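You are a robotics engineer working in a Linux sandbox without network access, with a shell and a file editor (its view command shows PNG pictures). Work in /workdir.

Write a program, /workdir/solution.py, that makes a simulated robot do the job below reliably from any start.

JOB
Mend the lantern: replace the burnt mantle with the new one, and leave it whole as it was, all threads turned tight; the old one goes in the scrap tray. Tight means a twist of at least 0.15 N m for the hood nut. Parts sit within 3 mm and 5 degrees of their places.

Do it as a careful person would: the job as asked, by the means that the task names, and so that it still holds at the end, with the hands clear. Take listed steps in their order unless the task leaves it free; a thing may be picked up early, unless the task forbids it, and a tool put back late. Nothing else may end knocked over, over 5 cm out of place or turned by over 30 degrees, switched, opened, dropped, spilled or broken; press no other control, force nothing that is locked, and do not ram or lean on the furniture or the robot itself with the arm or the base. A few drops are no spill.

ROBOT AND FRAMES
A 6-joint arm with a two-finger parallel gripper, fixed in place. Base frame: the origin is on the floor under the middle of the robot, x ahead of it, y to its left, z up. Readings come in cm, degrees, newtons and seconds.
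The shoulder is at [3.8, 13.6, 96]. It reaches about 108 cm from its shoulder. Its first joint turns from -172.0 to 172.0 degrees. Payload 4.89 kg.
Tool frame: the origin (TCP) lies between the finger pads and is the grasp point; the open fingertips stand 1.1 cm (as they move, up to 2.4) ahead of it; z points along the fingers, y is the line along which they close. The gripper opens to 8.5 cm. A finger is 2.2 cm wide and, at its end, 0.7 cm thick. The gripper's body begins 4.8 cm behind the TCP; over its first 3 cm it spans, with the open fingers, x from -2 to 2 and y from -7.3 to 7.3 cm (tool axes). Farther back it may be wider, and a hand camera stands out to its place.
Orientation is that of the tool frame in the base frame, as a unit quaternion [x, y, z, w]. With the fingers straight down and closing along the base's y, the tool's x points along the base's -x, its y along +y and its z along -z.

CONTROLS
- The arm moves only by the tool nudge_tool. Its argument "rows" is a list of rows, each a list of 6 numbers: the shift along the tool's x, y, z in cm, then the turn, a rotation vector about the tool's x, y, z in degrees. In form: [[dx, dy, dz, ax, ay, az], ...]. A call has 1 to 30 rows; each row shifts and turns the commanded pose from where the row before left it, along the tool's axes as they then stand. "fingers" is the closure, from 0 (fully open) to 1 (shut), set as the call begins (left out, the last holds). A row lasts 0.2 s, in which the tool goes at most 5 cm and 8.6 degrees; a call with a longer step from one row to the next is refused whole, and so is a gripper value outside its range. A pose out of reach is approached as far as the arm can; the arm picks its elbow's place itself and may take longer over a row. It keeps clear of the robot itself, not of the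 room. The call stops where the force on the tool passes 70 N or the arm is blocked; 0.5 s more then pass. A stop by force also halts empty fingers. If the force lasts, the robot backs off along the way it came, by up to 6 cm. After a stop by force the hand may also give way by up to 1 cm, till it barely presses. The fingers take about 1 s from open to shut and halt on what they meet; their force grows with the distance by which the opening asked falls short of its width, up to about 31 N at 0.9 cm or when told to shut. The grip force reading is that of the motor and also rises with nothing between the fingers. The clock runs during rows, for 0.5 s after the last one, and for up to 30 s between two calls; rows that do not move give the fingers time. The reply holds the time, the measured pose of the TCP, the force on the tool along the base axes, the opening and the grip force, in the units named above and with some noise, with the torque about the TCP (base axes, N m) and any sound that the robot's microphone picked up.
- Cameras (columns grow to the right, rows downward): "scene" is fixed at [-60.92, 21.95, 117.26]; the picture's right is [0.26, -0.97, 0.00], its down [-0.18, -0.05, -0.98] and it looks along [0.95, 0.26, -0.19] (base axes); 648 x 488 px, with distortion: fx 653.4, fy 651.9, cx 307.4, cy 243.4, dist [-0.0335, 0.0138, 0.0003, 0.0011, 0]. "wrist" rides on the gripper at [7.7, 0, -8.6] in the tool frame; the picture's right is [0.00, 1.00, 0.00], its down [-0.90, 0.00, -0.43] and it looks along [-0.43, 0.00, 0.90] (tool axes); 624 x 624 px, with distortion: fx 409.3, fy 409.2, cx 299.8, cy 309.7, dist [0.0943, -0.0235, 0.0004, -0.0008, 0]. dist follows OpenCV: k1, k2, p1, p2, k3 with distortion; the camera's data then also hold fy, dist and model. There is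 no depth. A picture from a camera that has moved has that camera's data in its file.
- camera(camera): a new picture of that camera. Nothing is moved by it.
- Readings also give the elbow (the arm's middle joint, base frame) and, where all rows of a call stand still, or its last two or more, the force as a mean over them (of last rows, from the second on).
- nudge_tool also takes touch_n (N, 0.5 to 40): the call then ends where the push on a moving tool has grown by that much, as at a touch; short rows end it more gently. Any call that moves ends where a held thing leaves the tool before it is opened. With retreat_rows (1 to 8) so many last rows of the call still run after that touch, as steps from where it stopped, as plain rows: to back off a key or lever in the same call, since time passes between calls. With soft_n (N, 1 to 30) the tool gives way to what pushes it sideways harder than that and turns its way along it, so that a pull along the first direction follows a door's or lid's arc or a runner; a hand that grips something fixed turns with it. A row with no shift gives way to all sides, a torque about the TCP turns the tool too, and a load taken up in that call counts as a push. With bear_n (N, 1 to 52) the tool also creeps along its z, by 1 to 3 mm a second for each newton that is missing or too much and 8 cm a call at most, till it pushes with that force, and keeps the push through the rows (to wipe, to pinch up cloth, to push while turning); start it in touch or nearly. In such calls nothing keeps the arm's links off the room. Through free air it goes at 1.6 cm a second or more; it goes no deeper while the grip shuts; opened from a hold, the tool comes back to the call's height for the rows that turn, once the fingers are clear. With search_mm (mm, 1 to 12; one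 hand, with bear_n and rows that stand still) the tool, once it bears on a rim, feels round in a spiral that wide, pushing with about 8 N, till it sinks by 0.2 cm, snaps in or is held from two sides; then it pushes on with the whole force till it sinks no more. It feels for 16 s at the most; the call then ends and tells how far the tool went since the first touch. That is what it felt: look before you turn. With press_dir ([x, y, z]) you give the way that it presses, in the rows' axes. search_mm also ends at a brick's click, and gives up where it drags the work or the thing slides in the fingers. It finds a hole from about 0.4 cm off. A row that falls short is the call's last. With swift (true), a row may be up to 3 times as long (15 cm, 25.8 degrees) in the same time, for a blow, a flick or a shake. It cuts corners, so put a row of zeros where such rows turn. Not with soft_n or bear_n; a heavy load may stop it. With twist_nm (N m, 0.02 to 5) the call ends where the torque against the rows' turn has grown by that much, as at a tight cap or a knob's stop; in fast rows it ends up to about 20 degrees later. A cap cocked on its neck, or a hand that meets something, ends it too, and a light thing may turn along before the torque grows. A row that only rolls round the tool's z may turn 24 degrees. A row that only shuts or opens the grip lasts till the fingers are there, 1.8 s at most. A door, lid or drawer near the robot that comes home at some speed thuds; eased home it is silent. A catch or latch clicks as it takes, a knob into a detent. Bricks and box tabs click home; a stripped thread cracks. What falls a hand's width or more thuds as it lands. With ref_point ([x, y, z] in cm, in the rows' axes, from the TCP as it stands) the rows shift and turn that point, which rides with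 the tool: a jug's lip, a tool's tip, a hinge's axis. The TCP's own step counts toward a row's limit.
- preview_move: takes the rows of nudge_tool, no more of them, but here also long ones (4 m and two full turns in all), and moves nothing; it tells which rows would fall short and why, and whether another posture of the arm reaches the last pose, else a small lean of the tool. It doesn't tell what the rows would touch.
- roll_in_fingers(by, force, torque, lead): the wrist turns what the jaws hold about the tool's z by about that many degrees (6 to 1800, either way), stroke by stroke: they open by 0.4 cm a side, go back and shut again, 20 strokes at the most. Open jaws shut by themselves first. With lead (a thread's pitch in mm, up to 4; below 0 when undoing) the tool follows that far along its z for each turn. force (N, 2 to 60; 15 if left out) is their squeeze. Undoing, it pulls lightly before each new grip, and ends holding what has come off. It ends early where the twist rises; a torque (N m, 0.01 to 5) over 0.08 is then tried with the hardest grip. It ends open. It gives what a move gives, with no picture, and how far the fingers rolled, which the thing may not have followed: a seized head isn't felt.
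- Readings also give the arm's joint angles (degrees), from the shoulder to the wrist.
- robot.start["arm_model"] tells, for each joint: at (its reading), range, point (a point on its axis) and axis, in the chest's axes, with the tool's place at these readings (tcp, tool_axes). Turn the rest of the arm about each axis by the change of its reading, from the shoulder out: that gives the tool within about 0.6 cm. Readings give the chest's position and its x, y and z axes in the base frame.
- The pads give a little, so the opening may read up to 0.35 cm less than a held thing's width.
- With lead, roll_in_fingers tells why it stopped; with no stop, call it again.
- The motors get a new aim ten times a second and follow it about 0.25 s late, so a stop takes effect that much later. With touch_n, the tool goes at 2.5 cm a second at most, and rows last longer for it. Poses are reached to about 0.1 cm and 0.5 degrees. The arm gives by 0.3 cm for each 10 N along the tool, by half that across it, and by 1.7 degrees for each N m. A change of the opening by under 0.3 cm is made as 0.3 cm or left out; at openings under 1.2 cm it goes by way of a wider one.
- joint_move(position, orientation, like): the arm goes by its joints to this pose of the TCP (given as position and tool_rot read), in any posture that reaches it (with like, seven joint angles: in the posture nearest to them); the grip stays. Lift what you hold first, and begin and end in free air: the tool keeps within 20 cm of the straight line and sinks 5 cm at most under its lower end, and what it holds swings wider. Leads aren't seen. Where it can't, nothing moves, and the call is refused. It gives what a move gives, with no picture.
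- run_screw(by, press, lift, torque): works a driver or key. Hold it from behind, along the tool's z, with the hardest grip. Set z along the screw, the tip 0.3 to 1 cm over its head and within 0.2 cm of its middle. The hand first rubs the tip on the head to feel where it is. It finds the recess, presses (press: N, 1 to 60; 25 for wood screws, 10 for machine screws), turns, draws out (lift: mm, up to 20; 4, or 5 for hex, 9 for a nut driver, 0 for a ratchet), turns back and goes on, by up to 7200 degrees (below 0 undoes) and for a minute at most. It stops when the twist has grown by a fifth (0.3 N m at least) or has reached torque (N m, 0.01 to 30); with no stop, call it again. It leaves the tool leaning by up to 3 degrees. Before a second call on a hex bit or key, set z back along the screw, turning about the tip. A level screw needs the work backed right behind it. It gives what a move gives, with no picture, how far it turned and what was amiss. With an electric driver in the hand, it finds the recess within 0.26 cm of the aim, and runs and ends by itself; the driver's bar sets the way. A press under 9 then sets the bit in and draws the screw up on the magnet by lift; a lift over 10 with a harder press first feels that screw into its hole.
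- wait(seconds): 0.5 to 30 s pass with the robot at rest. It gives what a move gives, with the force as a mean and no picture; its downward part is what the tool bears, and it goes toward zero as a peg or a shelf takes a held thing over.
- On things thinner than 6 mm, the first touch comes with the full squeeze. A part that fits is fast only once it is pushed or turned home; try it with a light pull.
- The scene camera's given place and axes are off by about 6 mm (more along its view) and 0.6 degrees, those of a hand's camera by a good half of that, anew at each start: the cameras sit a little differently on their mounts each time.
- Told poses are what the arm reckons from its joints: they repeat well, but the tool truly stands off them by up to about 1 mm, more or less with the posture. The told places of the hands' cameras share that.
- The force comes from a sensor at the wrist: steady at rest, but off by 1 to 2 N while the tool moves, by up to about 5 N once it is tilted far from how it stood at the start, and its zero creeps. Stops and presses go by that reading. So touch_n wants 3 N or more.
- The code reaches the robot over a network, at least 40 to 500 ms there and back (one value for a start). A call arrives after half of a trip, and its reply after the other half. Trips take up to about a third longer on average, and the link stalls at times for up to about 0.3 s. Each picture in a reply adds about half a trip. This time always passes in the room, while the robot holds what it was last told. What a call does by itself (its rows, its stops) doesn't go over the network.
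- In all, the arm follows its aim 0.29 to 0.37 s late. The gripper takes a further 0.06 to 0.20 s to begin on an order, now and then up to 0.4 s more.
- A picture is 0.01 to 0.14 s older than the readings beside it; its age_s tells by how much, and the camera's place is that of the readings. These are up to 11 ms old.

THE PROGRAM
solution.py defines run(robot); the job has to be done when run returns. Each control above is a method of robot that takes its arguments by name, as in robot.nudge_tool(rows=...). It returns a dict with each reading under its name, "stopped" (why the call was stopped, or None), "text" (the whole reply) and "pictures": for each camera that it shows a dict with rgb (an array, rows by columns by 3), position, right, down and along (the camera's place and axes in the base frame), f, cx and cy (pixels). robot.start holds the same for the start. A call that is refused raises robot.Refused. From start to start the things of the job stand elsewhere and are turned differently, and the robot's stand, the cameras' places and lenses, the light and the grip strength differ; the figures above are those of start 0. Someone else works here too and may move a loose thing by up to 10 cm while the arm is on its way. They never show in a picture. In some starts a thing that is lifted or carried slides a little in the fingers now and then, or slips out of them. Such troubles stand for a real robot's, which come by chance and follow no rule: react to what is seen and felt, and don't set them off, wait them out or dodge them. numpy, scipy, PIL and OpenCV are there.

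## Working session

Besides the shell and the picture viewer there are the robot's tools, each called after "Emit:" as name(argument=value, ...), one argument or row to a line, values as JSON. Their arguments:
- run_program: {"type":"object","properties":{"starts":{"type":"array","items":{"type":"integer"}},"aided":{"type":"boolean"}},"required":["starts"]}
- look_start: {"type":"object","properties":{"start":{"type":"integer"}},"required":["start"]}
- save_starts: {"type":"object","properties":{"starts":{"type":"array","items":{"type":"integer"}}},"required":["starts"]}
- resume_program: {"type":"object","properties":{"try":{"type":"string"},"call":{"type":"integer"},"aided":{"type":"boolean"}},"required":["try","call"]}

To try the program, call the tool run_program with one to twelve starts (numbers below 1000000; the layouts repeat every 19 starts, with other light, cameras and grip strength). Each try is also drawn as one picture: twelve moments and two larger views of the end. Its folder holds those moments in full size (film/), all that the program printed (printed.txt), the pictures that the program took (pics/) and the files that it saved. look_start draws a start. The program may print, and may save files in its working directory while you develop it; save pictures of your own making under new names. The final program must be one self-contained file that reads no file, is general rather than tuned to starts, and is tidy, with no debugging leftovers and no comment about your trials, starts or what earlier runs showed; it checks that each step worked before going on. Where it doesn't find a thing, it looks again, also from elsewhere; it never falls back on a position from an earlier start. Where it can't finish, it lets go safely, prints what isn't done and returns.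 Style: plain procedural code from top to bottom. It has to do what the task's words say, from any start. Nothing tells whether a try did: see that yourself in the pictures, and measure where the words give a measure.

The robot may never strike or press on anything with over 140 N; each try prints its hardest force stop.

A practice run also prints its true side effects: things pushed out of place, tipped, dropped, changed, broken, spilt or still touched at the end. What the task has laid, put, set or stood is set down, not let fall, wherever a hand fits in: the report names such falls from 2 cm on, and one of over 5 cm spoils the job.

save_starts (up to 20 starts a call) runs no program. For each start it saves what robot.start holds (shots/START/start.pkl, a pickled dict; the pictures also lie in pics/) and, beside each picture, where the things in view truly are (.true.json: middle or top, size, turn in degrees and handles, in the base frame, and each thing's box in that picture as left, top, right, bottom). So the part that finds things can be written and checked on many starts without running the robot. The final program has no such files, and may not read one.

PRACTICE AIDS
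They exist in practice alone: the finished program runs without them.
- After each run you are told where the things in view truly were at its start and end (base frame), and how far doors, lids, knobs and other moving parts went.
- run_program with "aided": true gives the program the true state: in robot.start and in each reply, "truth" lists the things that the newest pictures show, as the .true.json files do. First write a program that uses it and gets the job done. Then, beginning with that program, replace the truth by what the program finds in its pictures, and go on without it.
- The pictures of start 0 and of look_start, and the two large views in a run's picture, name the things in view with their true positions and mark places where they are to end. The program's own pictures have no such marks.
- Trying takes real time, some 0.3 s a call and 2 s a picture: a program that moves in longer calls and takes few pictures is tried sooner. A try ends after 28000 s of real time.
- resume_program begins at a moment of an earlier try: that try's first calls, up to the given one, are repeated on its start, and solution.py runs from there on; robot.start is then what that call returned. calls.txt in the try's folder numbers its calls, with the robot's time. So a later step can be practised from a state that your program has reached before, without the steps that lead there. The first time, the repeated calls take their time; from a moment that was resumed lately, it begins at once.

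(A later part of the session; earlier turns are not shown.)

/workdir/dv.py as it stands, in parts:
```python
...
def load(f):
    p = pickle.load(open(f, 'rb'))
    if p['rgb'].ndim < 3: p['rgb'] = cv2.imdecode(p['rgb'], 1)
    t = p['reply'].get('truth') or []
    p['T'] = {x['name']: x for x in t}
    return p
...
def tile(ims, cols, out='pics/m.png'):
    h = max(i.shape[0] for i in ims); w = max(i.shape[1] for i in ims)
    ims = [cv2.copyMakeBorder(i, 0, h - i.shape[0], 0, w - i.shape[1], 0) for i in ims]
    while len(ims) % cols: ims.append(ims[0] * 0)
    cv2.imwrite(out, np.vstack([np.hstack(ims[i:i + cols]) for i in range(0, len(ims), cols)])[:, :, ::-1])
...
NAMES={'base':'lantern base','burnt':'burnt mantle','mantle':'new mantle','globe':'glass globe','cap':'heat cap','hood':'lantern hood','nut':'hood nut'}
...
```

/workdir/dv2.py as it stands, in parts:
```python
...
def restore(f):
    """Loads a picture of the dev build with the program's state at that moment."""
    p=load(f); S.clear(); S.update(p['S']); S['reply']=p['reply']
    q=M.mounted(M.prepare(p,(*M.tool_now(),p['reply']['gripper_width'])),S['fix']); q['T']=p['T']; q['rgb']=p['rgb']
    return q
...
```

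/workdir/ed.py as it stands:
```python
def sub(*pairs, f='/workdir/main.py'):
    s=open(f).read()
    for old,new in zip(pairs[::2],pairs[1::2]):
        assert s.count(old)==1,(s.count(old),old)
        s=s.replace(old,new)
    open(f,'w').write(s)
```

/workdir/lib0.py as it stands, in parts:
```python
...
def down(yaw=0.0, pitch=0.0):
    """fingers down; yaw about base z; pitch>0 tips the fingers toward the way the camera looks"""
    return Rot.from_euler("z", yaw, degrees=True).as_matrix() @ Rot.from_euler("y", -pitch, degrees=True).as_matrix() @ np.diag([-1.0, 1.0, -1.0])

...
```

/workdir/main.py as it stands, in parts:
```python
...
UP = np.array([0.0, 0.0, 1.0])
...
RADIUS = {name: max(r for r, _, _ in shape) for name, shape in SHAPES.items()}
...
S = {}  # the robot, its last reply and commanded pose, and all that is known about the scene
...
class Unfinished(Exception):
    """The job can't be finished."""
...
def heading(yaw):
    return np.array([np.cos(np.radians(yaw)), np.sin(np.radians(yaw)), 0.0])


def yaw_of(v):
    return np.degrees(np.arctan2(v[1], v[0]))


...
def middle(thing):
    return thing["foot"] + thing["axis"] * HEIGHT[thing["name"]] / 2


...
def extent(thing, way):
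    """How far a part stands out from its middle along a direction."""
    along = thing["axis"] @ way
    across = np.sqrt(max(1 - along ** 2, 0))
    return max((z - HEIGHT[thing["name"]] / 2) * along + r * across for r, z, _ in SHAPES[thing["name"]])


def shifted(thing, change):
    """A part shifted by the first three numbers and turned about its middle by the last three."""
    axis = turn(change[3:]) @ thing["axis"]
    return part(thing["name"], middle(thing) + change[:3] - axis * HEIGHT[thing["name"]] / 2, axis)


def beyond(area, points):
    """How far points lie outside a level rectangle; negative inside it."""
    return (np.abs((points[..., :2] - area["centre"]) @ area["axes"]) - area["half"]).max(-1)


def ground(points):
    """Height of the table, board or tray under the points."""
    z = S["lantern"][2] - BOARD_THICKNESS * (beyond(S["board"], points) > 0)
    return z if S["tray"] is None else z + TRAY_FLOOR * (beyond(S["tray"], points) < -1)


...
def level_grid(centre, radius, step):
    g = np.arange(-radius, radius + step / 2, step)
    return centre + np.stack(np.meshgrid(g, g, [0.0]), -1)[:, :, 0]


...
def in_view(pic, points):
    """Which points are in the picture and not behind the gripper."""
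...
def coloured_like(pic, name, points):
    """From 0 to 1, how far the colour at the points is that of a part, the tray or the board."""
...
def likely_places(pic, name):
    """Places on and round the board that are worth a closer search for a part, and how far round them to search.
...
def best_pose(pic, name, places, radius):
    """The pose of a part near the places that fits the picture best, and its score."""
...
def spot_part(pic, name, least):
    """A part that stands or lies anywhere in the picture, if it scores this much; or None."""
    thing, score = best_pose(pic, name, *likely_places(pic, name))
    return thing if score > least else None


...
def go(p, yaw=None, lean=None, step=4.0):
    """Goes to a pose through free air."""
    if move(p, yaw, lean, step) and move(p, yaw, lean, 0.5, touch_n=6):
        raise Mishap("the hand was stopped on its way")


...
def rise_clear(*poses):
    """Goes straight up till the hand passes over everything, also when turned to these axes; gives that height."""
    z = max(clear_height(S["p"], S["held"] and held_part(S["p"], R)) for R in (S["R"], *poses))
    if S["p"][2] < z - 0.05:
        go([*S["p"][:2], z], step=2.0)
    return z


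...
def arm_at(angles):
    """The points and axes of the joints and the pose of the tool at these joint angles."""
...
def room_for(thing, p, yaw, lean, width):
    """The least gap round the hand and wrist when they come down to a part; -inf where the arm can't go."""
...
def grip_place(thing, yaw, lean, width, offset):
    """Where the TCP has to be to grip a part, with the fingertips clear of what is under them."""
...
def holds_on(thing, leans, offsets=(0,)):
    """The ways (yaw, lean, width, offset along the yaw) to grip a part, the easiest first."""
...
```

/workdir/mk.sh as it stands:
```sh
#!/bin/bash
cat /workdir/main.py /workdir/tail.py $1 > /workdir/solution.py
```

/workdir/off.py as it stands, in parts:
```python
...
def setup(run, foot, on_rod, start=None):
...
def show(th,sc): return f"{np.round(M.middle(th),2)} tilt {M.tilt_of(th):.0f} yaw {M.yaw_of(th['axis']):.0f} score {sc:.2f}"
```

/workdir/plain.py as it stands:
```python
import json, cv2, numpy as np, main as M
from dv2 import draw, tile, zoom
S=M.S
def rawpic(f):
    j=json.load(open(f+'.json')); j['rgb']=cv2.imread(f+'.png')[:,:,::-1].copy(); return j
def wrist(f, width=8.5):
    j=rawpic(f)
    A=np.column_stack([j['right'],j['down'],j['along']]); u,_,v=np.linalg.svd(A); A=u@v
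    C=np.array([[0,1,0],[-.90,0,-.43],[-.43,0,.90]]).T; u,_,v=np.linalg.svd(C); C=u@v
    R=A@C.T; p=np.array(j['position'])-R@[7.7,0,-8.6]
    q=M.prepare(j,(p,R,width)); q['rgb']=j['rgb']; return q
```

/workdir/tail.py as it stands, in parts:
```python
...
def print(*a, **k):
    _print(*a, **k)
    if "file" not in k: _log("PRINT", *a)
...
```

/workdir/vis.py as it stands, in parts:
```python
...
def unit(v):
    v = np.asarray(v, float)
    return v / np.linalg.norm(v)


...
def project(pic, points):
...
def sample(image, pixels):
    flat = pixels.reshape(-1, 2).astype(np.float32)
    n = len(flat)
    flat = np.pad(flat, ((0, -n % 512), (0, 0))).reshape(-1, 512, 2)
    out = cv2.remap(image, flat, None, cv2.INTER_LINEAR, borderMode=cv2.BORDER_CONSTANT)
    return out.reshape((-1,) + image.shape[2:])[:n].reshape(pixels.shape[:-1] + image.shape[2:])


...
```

```bash
cd /workdir && grep -c REACH runs/03[18]_*/log.txt | grep -v ":0"; cat drop.py; cat mkres.py; cat ed.py
python3 - <<'EOF'
from ed import sub
sub('''    if thing["name"] == "nut" and not lying:
''','''    if thing["name"] == "nut" and not lying and unit(pic["eye"] - middle(thing))[2] > 0.5:
''')
sub('''    sunk = ground(middle(thing)) - middle(thing)[2] + extent(thing, -UP)
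''','''    sunk = ground(middle(thing)) - middle(thing)[2] + extent(thing, -UP)
    if abs(sunk) < 0.8:
        # One view tells the distance only roughly, so a part that is near the ground is taken to touch it.
        sight = pic["eye"] - middle(thing)
        thing = shifted(thing, np.r_[sunk * sight / sight[2], 0, 0, 0])
''')
sub('''def nudge(rows, **options):
    """Runs rows''','''def fell_short():
    return "out of reach" in S["reply"]["text"]


def nudge(rows, **options):
    """Runs rows''')
sub('''    if reply["stopped"] or "out of reach" in reply["text"]:
''','''    if reply["stopped"] or fell_short():
''')
sub('''        if nudge(rows[i:i + 30], **options)["stopped"]:
            return True
    return False
''','''        if nudge(rows[i:i + 30], **options)["stopped"] or fell_short():
            break
    return bool(S["reply"]["stopped"])
''')
sub('''    """Goes up, and across to over a place."""
    z = rise_clear(down(yaw, lean))
    go([p[0], p[1], max(z, p[2])], yaw, lean)
''','''    """Goes up, and across to over a place; if the arm's reach ends on the way, the hand is turned further in."""
    z = max(rise_clear(down(yaw, lean)), p[2])
    go([p[0], p[1], z], yaw, lean)
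    if fell_short():
        go([*(S["shoulder"] + 60 * heading(yaw_of(S["p"] - S["shoulder"])))[:2], S["p"][2]])
        go([*S["p"][:2], z], yaw, lean)
        go([p[0], p[1], z])
''')
EOF
```

```text
# ======== development: deliberate drops
import os as _os
_rng = np.random.default_rng(int.from_bytes(_os.urandom(4), "big"))
_DROP = {"names": DROP_NAMES, "when": None, "goal": None}
_n2, _b2, _g2 = nudge, bring, go
def bring(name, goal):
    _DROP["when"] = _rng.uniform(8, 34) if (name, goal) in _DROP["names"] else None
    return _b2(name, goal)
def nudge(rows, **k):
    if S["held"] and _DROP["when"] is not None and "fingers" not in k and S["p"][2] > 0:
        way = np.cumsum(np.linalg.norm(np.array(rows)[:, :3], axis=1))
        if way[-1] > _DROP["when"]:
            n = int(np.searchsorted(way, _DROP["when"])) + 1
            _DROP["when"] = None
            _n2(rows[:n], **k)
            w = S["held"]["width"]
            print("DROP", S["held"]["name"], np.round(S["p"] - S["lantern"], 1).tolist())
            _n2([STILL], fingers=1 - min(w + 0.6, 8.5) / 8.5)
            return _n2([STILL] * 2, fingers=1 - (w - 0.55) / 8.5)
        _DROP["when"] -= way[-1]
    return _n2(rows, **k)
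import sys,pickle,base64,glob,re,subprocess
run,t0,step=sys.argv[1],float(sys.argv[2]),int(sys.argv[3])
for f in sorted(glob.glob(run+'/*.pkl')):
    q=pickle.load(open(f,'rb'))
    if q['reply']['clock']>=t0: break
calls=[l.split() for l in open(run+'/calls.txt')]
n=min((c for c in calls if c[-1]!='camera'),key=lambda c:abs(float(c[1])-q['reply']['clock']))
print(f,q['by'],q['reply']['clock'],n)
def plain(x):
    import numpy as np
    if isinstance(x,np.ndarray): return {'__a':x.tolist()}
    if isinstance(x,dict): return {k:plain(v) for k,v in x.items()}
    if isinstance(x,(list,tuple)): return [plain(v) for v in x]
    if isinstance(x,np.generic): return x.item()
    return x
open('/tmp/r.py','w').write(f'''

def _un(x):
    if isinstance(x, dict): return np.array(x["__a"]) if "__a" in x else {{k: _un(v) for k, v in x.items()}}
    return x
def survey():
    keep = {{k: S[k] for k in ("robot", "reply", "p", "R")}}
    S.update(_un({plain(q['S'])!r})); S.update(keep)
_b3 = bring
_skip = [{step}]
def bring(name, goal):
    _skip[0] -= 1
    if _skip[0] < 0: _b3(name, goal)
    if _skip[0] < -{int(sys.argv[4]) if len(sys.argv)>4 else 99}: raise Unfinished("test over")
_r3 = run
def run(robot):
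    robot.start.setdefault("arm_model", {{k: v for k, v in _un({plain(q['S']['arm'])!r}).items() if not k.startswith("chest")}})
    _r3(robot)
''')
subprocess.run(['./mk.sh','/tmp/r.py'])
def sub(*pairs, f='/workdir/main.py'):
    s=open(f).read()
    for old,new in zip(pairs[::2],pairs[1::2]):
        assert s.count(old)==1,(s.count(old),old)
        s=s.replace(old,new)
    open(f,'w').write(s)
```

```bash
cd /workdir && python3 - <<'EOF'
import json,glob
seen=set()
for f in sorted(glob.glob('shots/*/pics/000_scene.true.json')):
    j=json.load(open(f)); t=j['things'] if isinstance(j,dict) else j
    T={x['name']:x for x in t}
    k=int(f.split('/')[1])%19
    if 'lantern leaflet' in T and 'lantern hood' in T and k not in seen:
        seen.add(k); L=T['lantern leaflet']; h=T['lantern hood']['centre']
        print(k,h[:2],[round(a-b,1) for a,b in zip(L['centre'],h)],L.get('size'),L.get('turn') or L.get('yaw'))
print(L)
EOF
cat > t34.py <<'EOF'
from off import *
P=setup('039_start300',[48,63.5,73.5],["burnt","globe","cap","hood"],300)
S['shoulder']=M.arm_at(S['arm']['at'])[0][0]; S['yaw']=M.yaw_of(S['lantern']-S['shoulder'])
print(S['lantern'],S['fix'],S['board'],S['shoulder'])
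th=M.spot_part(P('144'),'nut',0.5)
th,sc=M.best_pose(P('147'),'nut',[M.middle(th)],1.5); print(show(th,sc))
for h in M.holds_on(th,M.ANY_LEAN,(0,)):
    r=M.room_for(th,M.grip_place(th,*h),*h[:3])
    if r>-5: print(np.round(h,1),round(r,2))
EOF
OMP_NUM_THREADS=1 python3 t34.py
```

```text
[48.09 63.46 73.5 ] [-0.09  0.    0.28 -0.03  0.38 -0.47] {'centre': array([50.11, 63.58]), 'axes': array([[ 1.  , -0.01],
       [ 0.01,  1.  ]]), 'half': array([42.25, 16.91])} [ 6.    0.01 96.02]Traceback (most recent call last):
  File "<stdin>", line 10, in <module>
NameError: name 'L' is not defined
Traceback (most recent call last):
  File "/workdir/t34.py", line 6, in <module>
    th,sc=M.best_pose(P('147'),'nut',[M.middle(th)],1.5); print(show(th,sc))
                                      ~~~~~~~~^^^^
  File "/workdir/main.py", line 122, in middle
    return thing["foot"] + thing["axis"] * HEIGHT[thing["name"]] / 2
           ~~~~~^^^^^^^^
TypeError: 'NoneType' object is not subscriptable
```

```bash
cd /workdir && python3 - <<'EOF'
import json,glob,pickle
seen=set()
for f in sorted(glob.glob('runs/03[18]*/0*.pkl')):
    run=f.split('/')[1]
    if run in seen: continue
    q=pickle.load(open(f,'rb')); T={x['name']:x for x in q['reply']['truth']}
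    if 'lantern leaflet' in T and q['S']['lantern'] is not None:
        seen.add(run); L=T['lantern leaflet']; h=q['S']['lantern']
        print(run,h[:2].round(),[round(a-b,1) for a,b in zip(L['centre'],h)],{k:v for k,v in L.items() if k in('size','turn','yaw','tilt')})
print(L)
EOF
sed -i "s/^th=M.spot_part.*//; s/\[M.middle(th)\],1.5/[np.array([29.4,94.5,73.1])],1.5/" t34.py && OMP_NUM_THREADS=1 python3 t34.py
```

```text
031_start110 [48. 63.] [np.float64(13.8), np.float64(35.6), np.float64(12.4)] {'size': [42.0, 19.3, 26.5], 'yaw': 18.0, 'tilt': 0}
031_start111 [43. 63.] [np.float64(14.8), np.float64(32.6), np.float64(12.4)] {'size': [42.0, 19.3, 26.5], 'yaw': 0.0, 'tilt': 0}
031_start112 [43. 73.] [np.float64(21.2), np.float64(33.5), np.float64(12.0)] {'size': [42.0, 19.3, 26.5], 'yaw': -8.0, 'tilt': 0}
031_start113 [29. 69.] [np.float64(24.6), np.float64(33.8), np.float64(11.6)] {'size': [42.0, 19.3, 26.5], 'yaw': -6.0, 'tilt': 0}
031_start114 [48. 69.] [np.float64(22.5), np.float64(30.9), np.float64(12.2)] {'size': [42.0, 19.3, 26.5], 'yaw': -7.0, 'tilt': 0}
031_start115 [28. 74.] [np.float64(16.7), np.float64(28.8), np.float64(11.8)] {'size': [42.0, 19.3, 26.5], 'yaw': 1.0, 'tilt': 0}
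031_start116 [38. 74.] [np.float64(15.5), np.float64(33.6), np.float64(11.8)] {'size': [42.0, 19.3, 26.5], 'yaw': -7.0, 'tilt': 0}
031_start117 [43. 78.] [np.float64(19.8), np.float64(35.1), np.float64(12.2)] {'size': [42.0, 19.3, 26.5], 'yaw': -7.0, 'tilt': 0}
031_start118 [48. 73.] [np.float64(16.9), np.float64(35.3), np.float64(11.6)] {'size': [42.0, 19.3, 26.5], 'yaw': 1.0, 'tilt': 0}
031_start122 [43. 59.] [np.float64(23.2), np.float64(34.1), np.float64(12.5)] {'size': [42.0, 19.3, 26.5], 'yaw': 12.0, 'tilt': 0}
038_start206 [43. 64.] [np.float64(15.3), np.float64(32.2), np.float64(11.5)] {'size': [42.0, 19.3, 26.5], 'yaw': 0.0, 'tilt': 0}
038_start5005 [43. 58.] [np.float64(23.3), np.float64(34.4), np.float64(12.2)] {'size': [42.0, 19.3, 26.5], 'yaw': 12.0, 'tilt': 0}
038_start5012 [48. 63.] [np.float64(13.4), np.float64(35.1), np.float64(11.7)] {'size': [42.0, 19.3, 26.5], 'yaw': 18.0, 'tilt': 0}
038_start5014 [43. 73.] [np.float64(21.6), np.float64(34.0), np.float64(11.3)] {'size': [42.0, 19.3, 26.5], 'yaw': -8.0, 'tilt': 0}
038_start5016 [48. 69.] [np.float64(22.4), np.float64(30.8), np.float64(11.5)] {'size': [42.0, 19.3, 26.5], 'yaw': -7.0, 'tilt': 0}
038_start5024 [43. 58.] [np.float64(23.5), np.float64(34.5), np.float64(12.0)] {'size': [42.0, 19.3, 26.5], 'yaw': 12.0, 'tilt': 0}
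038_start5055 [28. 73.] [np.float64(17.0), np.float64(29.4), np.float64(11.7)] {'size': [42.0, 19.3, 26.5], 'yaw': 1.0, 'tilt': 0}
038_start5059 [43. 79.] [np.float64(18.2), np.float64(31.8), np.float64(12.6)] {'size': [42.0, 19.3, 26.5], 'yaw': -7.0, 'tilt': 0}
038_start5062 [43. 58.] [np.float64(23.3), np.float64(34.2), np.float64(11.3)] {'size': [42.0, 19.3, 26.5], 'yaw': 12.0, 'tilt': 0}
038_start5069 [48. 63.] [np.float64(13.8), np.float64(35.1), np.float64(12.2)] {'size': [42.0, 19.3, 26.5], 'yaw': 18.0, 'tilt': 0}
{'name': 'lantern leaflet', 'centre': [61.7, 98.3, 85.3], 'size': [42.0, 19.3, 26.5], 'yaw': 18.0, 'tilt': 0, 'foot_top_z': [72.0, 98.5]}
[48.09 63.46 73.5 ] [-0.09  0.    0.28 -0.03  0.38 -0.47] {'centre': array([50.11, 63.58]), 'axes': array([[ 1.  , -0.01],
       [ 0.01,  1.  ]]), 'half': array([42.25, 16.91])} [ 6.    0.01 96.02]
[29.21 94.03 73.19] tilt 90 yaw -169 score 0.94
[56.  30.   2.5  0. ] -0.13
[86. 30.  2.  0.] -0.1
[26.  30.   2.6  0. ] -0.14
[116.  30.   2.   0.] -2.8
[-64. -30.   2.   0.] -2.81
[206.  -30.    2.5   0. ] -0.14
[-94. -30.   2.   0.] -0.1
```

```bash
cd /workdir && cat >> off.py <<'EOF'
def plain(x):
    if isinstance(x,np.ndarray): return {'__a':x.tolist()}
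    if isinstance(x,dict): return {k:plain(v) for k,v in x.items()}
    if isinstance(x,(list,tuple)): return [plain(v) for v in x]
    if isinstance(x,np.generic): return x.item()
    return x
def build(state, step, count=99):
    import subprocess
    state={k:v for k,v in state.items() if k not in ('board_pics','arm','shoulder','p','R')}; state['board_pics']=[]
    open('/tmp/r.py','w').write(f'''

def _un(x):
    if isinstance(x, dict): return np.array(x["__a"]) if "__a" in x else {{k: _un(v) for k, v in x.items()}}
    return x
def survey():
    S.update(_un({plain(state)!r}))
_sa = spot_area
def spot_area(pics, name, height):
    return S["board"] if name == "board" else _sa(pics, name, height)
_b3 = bring
_skip = [{step}]
def bring(name, goal):
    _skip[0] -= 1
    if _skip[0] < 0: _b3(name, goal)
    if _skip[0] < -{count}: raise Unfinished("test over")
''')
    subprocess.run(['./mk.sh','/tmp/r.py'])
EOF
cat > t35.py <<'EOF'
from off import *
P=setup('039_start300',[48,63.5,73.5],["burnt","globe","cap","hood"],300)
S['shoulder']=M.arm_at(S['arm']['at'])[0][0]; S['yaw']=M.yaw_of(S['lantern']-S['shoulder'])
build(S,0,0)
EOF
OMP_NUM_THREADS=1 python3 t35.py; sed -n 112,135p runs/039_start300/calls.txt | tr '\n' ';'
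```

```text
112 230.9 s camera;113 237.8 s nudge_tool;114 238.0 s camera;115 242.8 s nudge_tool;116 242.9 s camera;117 250.5 s nudge_tool;118 250.7 s camera;119 255.0 s nudge_tool;120 256.6 s nudge_tool;121 257.8 s nudge_tool;122 258.0 s camera;123 259.2 s nudge_tool;124 266.1 s nudge_tool;125 271.1 s nudge_tool;126 271.2 s camera;127 276.1 s nudge_tool;128 277.3 s nudge_tool;129 278.9 s nudge_tool;130 281.7 s nudge_tool;131 283.4 s nudge_tool;132 284.9 s nudge_tool;133 286.4 s nudge_tool;134 290.2 s nudge_tool;135 290.4 s camera;
```

Emit:
resume_program(
  try="039_start300",
  call=111,
  aided=true,
)

```text
start 300: the program ran to its end; ended at 315 s after 32 calls; force stops 0; side effects: none; picture: runs/042_start300/film.png
truly, at the start (base frame, cm): new mantle middle [34.5, 61.9, 75.8], turned -171.0 degrees; glass globe middle [48.0, 63.5, 84.1], turned 0.0 degrees; heat cap middle [48.0, 63.5, 88.6], turned 0.0 degrees; lantern hood middle [48.0, 63.5, 90.3], turned 0.0 degrees; hood nut middle [48.0, 63.5, 92.8], turned 0.0 degrees; burnt mantle middle [48.0, 63.5, 83.6], turned 0.0 degrees; scrap top [70.0, 58.5, 73.9], turned 0.0 degrees
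truly, at the end (base frame, cm): new mantle middle [34.5, 61.9, 75.8], turned -171.0 degrees; glass globe middle [48.0, 63.5, 84.1], turned 0.0 degrees; heat cap middle [48.0, 63.5, 88.6], turned 0.0 degrees; lantern hood middle [48.0, 63.5, 90.3], turned 0.0 degrees; hood nut middle [29.0, 93.9, 73.1], turned 101.0 degrees; burnt mantle middle [48.0, 63.5, 83.6], turned 0.0 degrees; scrap top [70.0, 58.5, 73.9], turned 0.0 degrees; lantern base middle [48.0, 63.5, 83.3], turned 0.0 degrees; scrap tray middle [70.0, 58.5, 75.0], turned 0.0 degrees; mending board middle [48.0, 63.5, 72.7], turned 0.0 degrees
Stopped: the hood nut isn't to be found. Not done: the hood nut to the board, the hood to the board, the heat cap to the board, the globe to the board, the burnt mantle to the tray, the new mantle to the rod, the globe to the rod, the heat cap to the rod, the hood to the rod, the hood nut to the rod.
```

```bash
cd /workdir && grep -v "refit" runs/042_start300/log.txt | cut -c1-150 | head -30; grep "refit nut" runs/042_start300/log.txt | awk '{print $1, $5}' | sort -k2 -n -r | head -5
```

```text
 233.4 look 1 look_from_above<lookouts [44.77, 58.42, 103.5] [56.0, -0.0]
 235.3 look 2 find<bring [48.0, 63.45, 97.02] [56.0, -0.0]
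 237.9 look 3 look_from_above<lookouts [28.51, 53.41, 103.47] [56.0, -0.0]
 242.2 look 4 look_from_above<lookouts [34.04, 58.45, 103.48] [56.0, -0.0]
 247.3 look 5 look_from_above<lookouts [19.22, 58.27, 103.51] [56.0, -0.0]
 253.0 look 6 look_from_above<lookouts [48.83, 58.52, 103.52] [56.0, -0.0]
 259.4 look 7 look_from_above<lookouts [65.68, 58.79, 103.56] [56.0, -0.0]
 267.3 look 8 look_from_above<lookouts [42.28, 60.11, 103.55] [146.0, 0.0]
 272.3 look 9 look_from_above<lookouts [27.61, 59.99, 103.53] [146.0, 0.0]
 277.7 look 10 look_from_above<lookouts [57.16, 60.16, 103.57] [146.0, 0.0]
 282.9 look 11 look_from_above<lookouts [69.5, 56.33, 103.56] [146.0, 0.0]
 292.4 look 12 look_from_above<lookouts [32.34, 66.7, 103.52] [-34.0, -0.0]
 297.4 look 13 look_from_above<lookouts [17.53, 66.62, 103.53] [-34.0, -0.0]
 303.8 look 14 look_from_above<lookouts [47.09, 66.85, 103.61] [-34.0, -0.0]
 308.8 look 15 look_from_above<lookouts [61.39, 64.0, 103.64] [-34.0, -0.0]
 308.8 PRINT Stopped: the hood nut isn't to be found. Not done: the hood nut to the board, the hood to the board, the heat cap to the board, the globe
267.3 0.89
267.3 0.89
267.3 0.86
292.4 0.82
267.3 0.82
```

```bash
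cd /workdir && cat dv2.py | head -40; cat t31.py
```

```text
import pickle, glob, cv2, numpy as np, time, importlib
from scipy.spatial.transform import Rotation as Rot
from dv import load, tile, NAMES
import main as M
S=M.S
np.set_printoptions(precision=2,suppress=True,linewidth=200)
FX=pickle.load(open('fix2.pkl','rb'))
def getpic(f, fix=None):
    p=load(f); r=p['reply']
    hand=(np.array(r['position']),Rot.from_quat(r['tool_rot']).as_matrix(),r['gripper_width']) if 'tool_rot' in r and p['rgb'].shape[0]==624 else None
    q=M.prepare(p,hand); q['T']=p['T']; q['rgb']=p['rgb']
    return q if fix is None else M.mounted(q,fix)
def draw(pic, views, sc=2, crop=None):
    im=cv2.resize(pic['rgb'],None,fx=sc,fy=sc,interpolation=cv2.INTER_CUBIC)
    for _,th,oth in views:
        arms,n,goal,w,sh=M.match(pic,th,oth,3)
        for u,ww,s in zip(M.project(pic,th['foot']+arms),w,sh):
            cv2.circle(im,tuple(np.round((u+0.5)*sc-0.5).astype(int)),1,(255,255,0) if ww>0.4 and abs(s)<1.5 else (255,0,255),-1)
    return im if crop is None else im[max(int(crop[1]*sc),0):int(crop[3]*sc),max(int(crop[0]*sc),0):int(crop[2]*sc)]
def setup(run):
    ps=[getpic(f,FX[run]) for f in sorted(glob.glob(f'{run}/00[13456]_*.pkl'))]
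    L=np.array(ps[1]['T']['hood nut']['centre']); L[2]=73.5
    S.update(lantern=L,shoulder=np.array([6,0,96.]),on_rod=['burnt','globe','cap','hood','nut'],loose={},tray=None)
    ring=np.array([L+11*M.heading(a) for a in range(0,360,6)])
    S['wood']=np.median(np.vstack([M.sample(p['colour'],M.project(p,ring[M.in_view(p,ring)])) for p in ps]),0)
    S['board']=M.spot_area(ps,'board',0); S['tray']=M.spot_tray(ps)
    return ps,L
def sync(p):
    S['on_rod']=[];S['loose']={}
    T=p['T']
    if 'lantern base' in T: S['lantern']=np.r_[T['lantern base']['centre'][:2],73.5]
    for n,N in NAMES.items():
        if n=='base' or N not in T: continue
        c=np.array(T[N]['centre'])
        if abs(c[2]-73.5-M.SEAT[n]-M.HEIGHT[n]/2)<0.25 and np.linalg.norm((c-S['lantern'])[:2])<0.6: S['on_rod'].append(n)
        elif c[2]<74.1+M.HEIGHT[n]/2: S['loose'][n]=M.resting(n,c)
def restore(f):
    """Loads a picture of the dev build with the program's state at that moment."""
    p=load(f); S.clear(); S.update(p['S']); S['reply']=p['reply']
    q=M.mounted(M.prepare(p,(*M.tool_now(),p['reply']['gripper_width'])),S['fix']); q['T']=p['T']; q['rgb']=p['rgb']
"""Evaluates spot_part on logged wide views, with degraded copies."""
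import sys,random,importlib,collections
import dv2
from dv2 import *
M=importlib.import_module(sys.argv[1]); dv2.M=M; S=dv2.S=M.S
mode=sys.argv[2]; N=int(sys.argv[3]); names=sys.argv[4].split(',') if len(sys.argv)>4 else None
def degrade(rgb):
    x=rgb.astype(np.float32)
    if mode=='bright': x=x*2.0
    if mode=='dark': x=x*0.4+np.random.default_rng(0).normal(0,2,x.shape)
    if mode=='blue': x=x*[0.8,0.97,1.12]
    if mode=='warm': x=x*[1.12,0.97,0.78]
    if mode=='blur': x=cv2.GaussianBlur(x,(0,0),1.5)
    if mode=='noise': x=x+np.random.default_rng(0).normal(0,7,x.shape)
    return np.clip(x,0,255).astype(np.uint8)
def rest(f):
    p=load(f); S.clear(); S.update(p['S']); S['reply']=p['reply']; p['rgb']=degrade(p['rgb'])
    q=M.mounted(M.prepare(p,(*M.tool_now(),p['reply']['gripper_width'])),S['fix']); q['T']=p['T']; q['rgb']=p['rgb']
    if mode!='plain':
        w=S['wood']; l=w[2]-(w[0]+w[1])/3+np.array([w[0],0,w[1]]); c=np.exp(l)-8
        l=np.log(degrade(np.tile(c,(40,40,1))).mean((0,1))+8); S['wood']=np.array([l[0]-l[1],l[2]-l[1],l.mean()])
    return q
try: CASES=pickle.load(open('cases.pkl','rb'))
except FileNotFoundError:
    CASES=[]
    for f in sorted(glob.glob('runs/027_*/*.pkl')+glob.glob('runs/031_*/*.pkl')+glob.glob('runs/033_*/*.pkl')):
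        q=pickle.load(open(f,'rb'))
        if not q['by'].startswith('look_from_above') or 'board' not in q['S'] or q['S']['held']: continue
        p=rest(f)
        for n,NN in NAMES.items():
            t=p['T'].get(NN)
            if n=='base' or n in S['on_rod']: continue
            if t is None: CASES.append((f,n,None)); continue
            if t['foot_top_z'][0]>74.2: continue
            th=M.resting(n,np.array(t['centre']))
            if M.in_full_sight(p,th,M.known_things(but=n)): CASES.append((f,n,t))
    pickle.dump(CASES,open('cases.pkl','wb'))
print(collections.Counter((n,None if t is None else t['tilt']>5) for _,n,t in CASES)) if N==0 else 0
random.seed(2); by=collections.defaultdict(list)
for c in CASES: by[c[1],c[2] is not None].append(c)
for (n,pos),cs in sorted(by.items()):
    if N==0 or (names and n not in names): continue
    random.shuffle(cs); out=[]; t0=time.time(); cs=cs[:N if pos else N//2]
    for f,_,t in cs:
        p=rest(f); M.forget(n)
        th,sc=M.best_pose(p,n,*M.likely_places(p,n))
        ok=t is not None and th is not None and np.linalg.norm(M.middle(th)-t['centre'])<1.0 and (M.tilt_of(th)>5)==(t['tilt']>5)
        out.append(f"{sc:.2f}"+("" if ok or t is None else "!"+f[9:].replace('start','')[:-4]))
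    print(mode,n,'present' if pos else 'absent ',' '.join(out),f'{(time.time()-t0)/max(len(cs),1):.1f}s',flush=True)
```

```bash
cd /workdir && cat > t36.py <<'EOF'
import sys
from dv2 import *
from off import show
run=sys.argv[1]; name=sys.argv[2]
ims=[]
for f in sorted(glob.glob(f'runs/{run}/*.pkl')):
    p=restore(f); t=p['T'].get(NAMES[name])
    pl,r=M.likely_places(p,name)
    th,sc=M.best_pose(p,name,pl,r)
    print(f[-7:-4], t and t['centre'], t and round(min(np.linalg.norm((np.array(pl)-t['centre'])[:,:2],axis=1)),1), th and show(th,sc))
EOF
sed -n 40,60p dv2.py; OMP_NUM_THREADS=1 python3 t36.py 042_start300 nut
```

```text
    q=M.mounted(M.prepare(p,(*M.tool_now(),p['reply']['gripper_width'])),S['fix']); q['T']=p['T']; q['rgb']=p['rgb']
    return q
def zoom(p,c,views=(),half=40,sc=5):
    u=M.project(p,np.array(c,float)); 
    rgb=cv2.copyMakeBorder(p['rgb'],half,half,half,half,0)
    x,y=np.clip(np.round(u).astype(int),0,623)
    im=cv2.resize(rgb[y:y+2*half,x:x+2*half],None,fx=sc,fy=sc,interpolation=cv2.INTER_CUBIC)
    for _,th,oth in views:
        arms,n,goal,w,sh=M.match(p,th,oth,3)
        for v,ww,s in zip(M.project(p,th['foot']+arms),w,sh):
            cv2.circle(im,tuple(np.round((v-[x,y]+half+0.5)*sc-0.5).astype(int)),2,(0,255,255) if ww>0.4 and abs(s)<1.5 else (255,0,255),-1)
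    return im
001 [29.0, 93.9, 73.1] 21.0 [33.99 61.84 74.3 ] tilt 0 yaw 0 score 0.00
002 [29.0, 93.9, 73.1] 21.0 [78.44 63.84 74.3 ] tilt 0 yaw 0 score 0.00
003 [29.0, 93.9, 73.1] 21.8 [62.99 53.92 74.7 ] tilt 0 yaw 0 score 0.00
004 [29.0, 93.9, 73.1] 21.8 [34.29 62.36 74.3 ] tilt 0 yaw 0 score 0.00
005 [29.0, 93.9, 73.1] 22.5 [50.33 86.99 72.8 ] tilt 0 yaw 0 score 0.00
006 [29.0, 93.9, 73.1] 23.1 [51.31 87.99 72.8 ] tilt 0 yaw 0 score 0.00
007 [29.0, 93.9, 73.1] 22.3 [50.44 87.82 72.8 ] tilt 0 yaw 0 score 0.00
008 [29.0, 93.9, 73.1] 32.0 [33.6  61.64 74.3 ] tilt 0 yaw 0 score 0.00
009 [29.0, 93.9, 73.1] 32.4 [34.35 61.86 74.3 ] tilt 0 yaw 0 score 0.00
010 [29.0, 93.9, 73.1] 46.1 [63.17 53.79 74.7 ] tilt 0 yaw 0 score 0.00
011 [29.0, 93.9, 73.1] 22.0 [49.86 87.52 72.8 ] tilt 0 yaw 0 score 0.00
012 [29.0, 93.9, 73.1] 33.2 [34.6  61.19 74.3 ] tilt 0 yaw 0 score 0.00
013 [29.0, 93.9, 73.1] 33.7 [36.94 61.17 74.3 ] tilt 0 yaw 0 score 0.00
014 [29.0, 93.9, 73.1] 33.5 [78.45 63.19 74.3 ] tilt 0 yaw 0 score 0.00
015 [29.0, 93.9, 73.1] 58.1 [78.34 62.91 74.3 ] tilt 0 yaw 0 score 0.00
```

```bash
cd /workdir && python3 - <<'EOF'
from ed import sub
sub('''    allowed = (beyond(S["board"], cells) < 12) & in_view(pic, cells)
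''','''    # Most of the table that the board leaves bare is behind it.
    allowed = (beyond(S["board"], cells[..., :2] - 8 * S["board"]["axes"][:, 1]) < 16) & in_view(pic, cells)
''')
EOF
cat > t37.py <<'EOF'
import sys
from dv2 import *
from off import show
run=sys.argv[1]
for name in sys.argv[2:]:
  out=[]
  for f in sorted(glob.glob(f'runs/{run}/*.pkl')):
    p=restore(f); t=p['T'].get(NAMES[name])
    pl,r=M.likely_places(p,name)
    th,sc=M.best_pose(p,name,pl,r)
    out.append(f"{sc:.2f}"+(f"@{M.middle(th).round().astype(int).tolist()}" if sc>0.45 else ""))
  print(name,*out,flush=True)
EOF
export OMP_NUM_THREADS=1; python3 t37.py 042_start300 nut hood burnt > /tmp/a & python3 t37.py 042_start300 cap globe mantle > /tmp/b; wait; cat /tmp/a /tmp/b
```

```text
nut 0.85@[62, 98, 73] 0.81@[62, 99, 73] 0.00 0.00 0.70@[29, 94, 73] 0.85@[61, 98, 73] 0.00 0.00 0.80@[29, 94, 73] 0.78@[29, 93, 73] 0.00 0.00 0.00 0.00 0.00
hood 0.39 0.33 0.46@[46, 62, 78] 0.39 0.18 0.43 0.33 0.23 0.24 0.36 0.35 0.41 0.44 0.30 0.31
burnt 0.58@[35, 62, 76] 0.64@[35, 62, 76] 0.31 0.47@[35, 62, 76] 0.15 0.49@[35, 62, 76] 0.17 0.83@[35, 62, 76] 0.47@[35, 62, 76] 0.19 0.55@[37, 62, 75] 0.57@[35, 62, 76] 0.34 0.89@[35, 62, 76] 0.21
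cap 0.47@[61, 89, 73] 0.62@[50, 89, 73] 0.50@[51, 88, 73] 0.49@[61, 89, 73] 0.39 0.68@[50, 89, 73] 0.47@[69, 97, 74] 0.61@[50, 88, 73] 0.30 0.46@[35, 61, 76] 0.55@[68, 90, 74] 0.41 0.49@[36, 62, 75] 0.35 0.22
globe 0.61@[47, 85, 76] 0.51@[50, 91, 75] 0.56@[53, 87, 75] 0.55@[56, 93, 75] 0.47@[0, 76, 76] 0.53@[64, 97, 75] 0.41 0.66@[29, 40, 76] 0.55@[1, 63, 77] 0.75@[58, 90, 75] 0.58@[67, 91, 76] 0.58@[45, 87, 75] 0.48@[14, 42, 75] 0.40 0.26
mantle 0.85@[35, 62, 76] 0.84@[35, 62, 76] 0.77@[35, 62, 76] 0.74@[35, 62, 76] 0.73@[35, 62, 76] 0.82@[35, 62, 76] 0.37 0.83@[35, 62, 76] 0.79@[35, 62, 76] 0.95@[35, 62, 76] 0.57@[34, 62, 76] 0.84@[35, 62, 76] 0.83@[35, 62, 76] 0.89@[35, 62, 76] 0.11
```

```bash
cd /workdir && cat > t38.py <<'EOF'
from dv2 import *
ims=[]
for run in sorted(glob.glob('runs/03[18]*'))[::2]:
    fs=sorted(glob.glob(run+'/*.pkl'))
    f=[f for f in fs[5:8] if pickle.load(open(f,'rb'))['by'].startswith('look_from_above')][0]
    p=restore(f); b=S['board']
    cells=M.level_grid(np.r_[b['centre'],0],52,0.25); cells[...,2]=M.ground(cells)+0.8
    col=M.sample(p['colour'],M.project(p,cells))-S['wood']; v=M.in_view(p,cells)
    loc=(cells[...,:2]-b['centre'])@b['axes']
    table=v&(loc[...,1]>b['half'][1]+1)&(loc[...,1]<b['half'][1]+20)&(loc[...,0]<-15)&(loc[...,0]>-38)
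    card=v&(loc[...,1]>b['half'][1]+14)&(loc[...,1]<b['half'][1]+24)&(loc[...,0]>8)&(loc[...,0]<25)
    floor=v&(loc[...,1]<-b['half'][1]-5)&(loc[...,1]>-b['half'][1]-10)
    print(run[5:],*[(n,np.median(col[m],0)) for n,m in (('table',table),('card',card),('floor',floor)) if m.sum()>50])
    like=cv2.blur(M.coloured_like(p,'mantle',cells),(33,33))
    im=M.sample(p['rgb'],M.project(p,cells))*v[...,None]; im[like>0.35]=im[like>0.35]//2+[127,0,127]
    ims.append(im[::-1].copy())
tile(ims[:9],3)
EOF
OMP_NUM_THREADS=1 python3 t38.py
```

```text
Traceback (most recent call last):
  File "/workdir/t38.py", line 5, in <module>
    f=[f for f in fs[5:8] if pickle.load(open(f,'rb'))['by'].startswith('look_from_above')][0]
      ~~~~~~~~~~~~~~~~~~~~~~~~~~~~~~~~~~~~~~~~~~~~~~~~~~~~~~~~~~~~~~~~~~~~~~~~~~~~~~~~~~~~~^^^
IndexError: list index out of range
```

```bash
cd /workdir && sed -i 's/for f in fs\[5:8\]/for f in fs[5:25]/' t38.py && OMP_NUM_THREADS=1 python3 t38.py
```

```text
031_start110 ('floor', array([-0.19,  0.35,  0.23], dtype=float32))
031_start112 ('floor', array([-0.18,  0.35,  0.33], dtype=float32))
031_start114 ('floor', array([-0.19,  0.35,  0.24], dtype=float32))
031_start116 ('floor', array([-0.18,  0.35,  0.28], dtype=float32))
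031_start118 ('floor', array([-0.19,  0.35,  0.3 ], dtype=float32))
038_start206 ('table', array([ 0.17,  0.1 , -0.21], dtype=float32)) ('card', array([-0.  ,  0.31,  0.11], dtype=float32)) ('floor', array([0.  , 0.31, 0.11], dtype=float32))
038_start5012 ('table', array([-0.06,  0.16, -0.17], dtype=float32)) ('card', array([-0.2 ,  0.35,  0.55], dtype=float32)) ('floor', array([-0.18,  0.32,  0.25], dtype=float32))
038_start5016 ('table', array([-0.06,  0.16, -0.23], dtype=float32)) ('card', array([-0.21,  0.36,  0.53], dtype=float32)) ('floor', array([-0.18,  0.34,  0.26], dtype=float32))
038_start5055 ('table', array([-0.05,  0.16, -0.22], dtype=float32)) ('card', array([-0.2 ,  0.37,  0.57], dtype=float32))
038_start5062 ('table', array([-0.06,  0.17, -0.15], dtype=float32)) ('card', array([-0.2 ,  0.36,  0.47], dtype=float32)) ('floor', array([-0.19,  0.36,  0.35], dtype=float32))
```

View /workdir/pics/m.png

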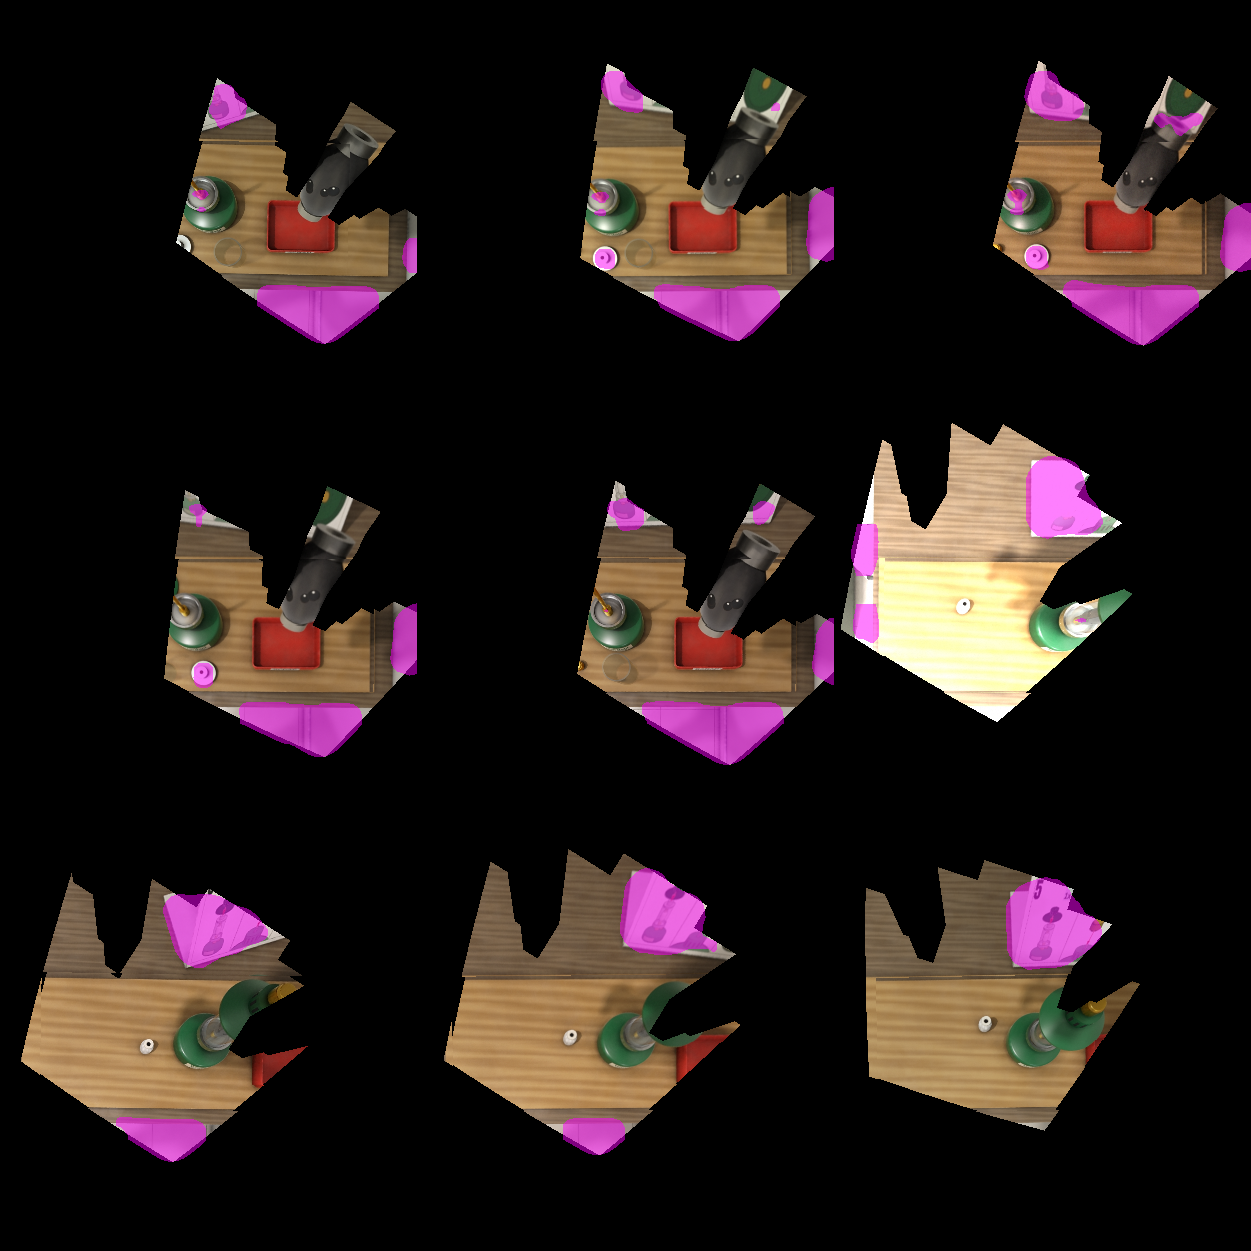

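```bash
cd /workdir && python3 - <<'EOF'
from ed import sub
sub('''    # Most of the table that the board leaves bare is behind it.
    allowed = (beyond(S["board"], cells[..., :2] - 8 * S["board"]["axes"][:, 1]) < 16) & in_view(pic, cells)
''','''    # Off the board only the bare table is searched, not the floor or the leaflet with its drawings of the parts.
    seen, off_board, box = in_view(pic, cells), beyond(S["board"], cells), (int(8 * RADIUS[name]) + 41,) * 2
    bare = cv2.blur(coloured_like(pic, "table", cells), box) > 0.55 * cv2.blur(seen.astype(np.float32), box)
    allowed = seen & ((off_board < 0) | (bare & (off_board < 25)))
''','''    peaks[beyond(S["board"], cells) > 0] *= 0.6
''','''    peaks[off_board > 0] *= 0.6
''','''    """From 0 to 1, how far the colour at the points is that of a part, the tray or the board."""
''','''    """From 0 to 1, how far the colour at the points is that of a part, the tray, the board or the table."""
''','''            "base": red < -0.33, "hood": red < -0.33,
''','''            "table": (blue < 0.25) & (red > -0.15), "base": red < -0.33, "hood": red < -0.33,
''')
EOF
export OMP_NUM_THREADS=1; python3 t37.py 042_start300 nut hood burnt > /tmp/a & python3 t37.py 042_start300 cap globe mantle > /tmp/b; wait; cat /tmp/a /tmp/b
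```

```text
nut 0.65@[29, 94, 73] 0.00 0.00 0.00 0.70@[29, 94, 73] 0.00 0.00 0.00 0.80@[29, 94, 73] 0.78@[29, 93, 73] 0.00 0.00 0.00 0.00 0.00
hood 0.39 0.33 0.46@[46, 62, 78] 0.39 0.18 0.43 0.31 0.23 0.24 0.36 0.08 0.41 0.44 0.30 0.31
burnt 0.58@[35, 62, 76] 0.64@[35, 62, 76] 0.31 0.47@[35, 62, 76] 0.15 0.49@[35, 62, 76] 0.13 0.83@[35, 62, 76] 0.47@[35, 62, 76] 0.19 0.55@[37, 62, 75] 0.57@[35, 62, 76] 0.34 0.89@[35, 62, 76] 0.09
cap 0.32 0.41 0.39 0.35 0.39 0.46@[50, 86, 75] 0.34 0.44 0.30 0.43 0.56@[67, 90, 74] 0.41 0.49@[36, 62, 75] 0.35 0.25
globe 0.61@[45, 83, 77] 0.48@[47, 82, 75] 0.76@[50, 43, 75] 0.46@[46, 83, 77] 0.47@[0, 76, 76] 0.51@[48, 82, 75] 0.41 0.50@[48, 86, 75] 0.40 0.50@[33, 63, 76] 0.57@[67, 91, 75] 0.58@[45, 87, 75] 0.38 0.39 0.56@[94, 76, 77]
mantle 0.85@[35, 62, 76] 0.84@[35, 62, 76] 0.77@[35, 62, 76] 0.74@[35, 62, 76] 0.73@[35, 62, 76] 0.82@[35, 62, 76] 0.32 0.83@[35, 62, 76] 0.79@[35, 62, 76] 0.95@[35, 62, 76] 0.57@[34, 62, 76] 0.84@[35, 62, 76] 0.83@[35, 62, 76] 0.89@[35, 62, 76] 0.21
```

```bash
cd /workdir && sed -i 's/build(S,0,0)/build(S,0,1)/' t35.py && OMP_NUM_THREADS=1 python3 t35.py
```

```text
(no output)
```

Emit:
resume_program(
  try="039_start300",
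  call=111,
  aided=true,
)

```text
start 300: the program ran to its end; ended at 533 s after 150 calls; force stops 0; side effects: none; picture: runs/043_start300/film.png
truly, at the start (base frame, cm): new mantle middle [34.5, 61.9, 75.8], turned -171.0 degrees; glass globe middle [48.0, 63.5, 84.1], turned 0.0 degrees; heat cap middle [48.0, 63.5, 88.6], turned 0.0 degrees; lantern hood middle [48.0, 63.5, 90.3], turned 0.0 degrees; hood nut middle [48.0, 63.5, 92.8], turned 0.0 degrees; burnt mantle middle [48.0, 63.5, 83.6], turned 0.0 degrees; scrap top [70.0, 58.5, 73.9], turned 0.0 degrees
truly, at the end (base frame, cm): new mantle middle [34.5, 61.9, 75.8], turned -171.0 degrees; glass globe middle [48.0, 63.5, 84.1], turned 0.0 degrees; heat cap middle [48.0, 63.5, 88.6], turned 0.0 degrees; lantern hood middle [24.1, 69.4, 75.2], turned 11.0 degrees; hood nut middle [36.0, 69.5, 74.3], turned -42.0 degrees; burnt mantle middle [48.0, 63.5, 83.6], turned 0.0 degrees; lantern base middle [48.0, 63.5, 83.3], turned 0.0 degrees; mending board middle [48.0, 63.5, 72.7], turned 0.0 degrees
291 s: starting over with the hood nut: it slipped out of the fingers.
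473 s: the hood nut is on the board.
501 s: starting over with the hood: it doesn't come to rest where it should.
511 s: starting over with the hood: it doesn't come to rest where it should.
529 s: the hood is on the board.
Stopped: test over. Not done: the hood to the board, the heat cap to the board, the globe to the board, the burnt mantle to the tray, the new mantle to the rod, the globe to the rod, the heat cap to the rod, the hood to the rod, the hood nut to the rod.
```

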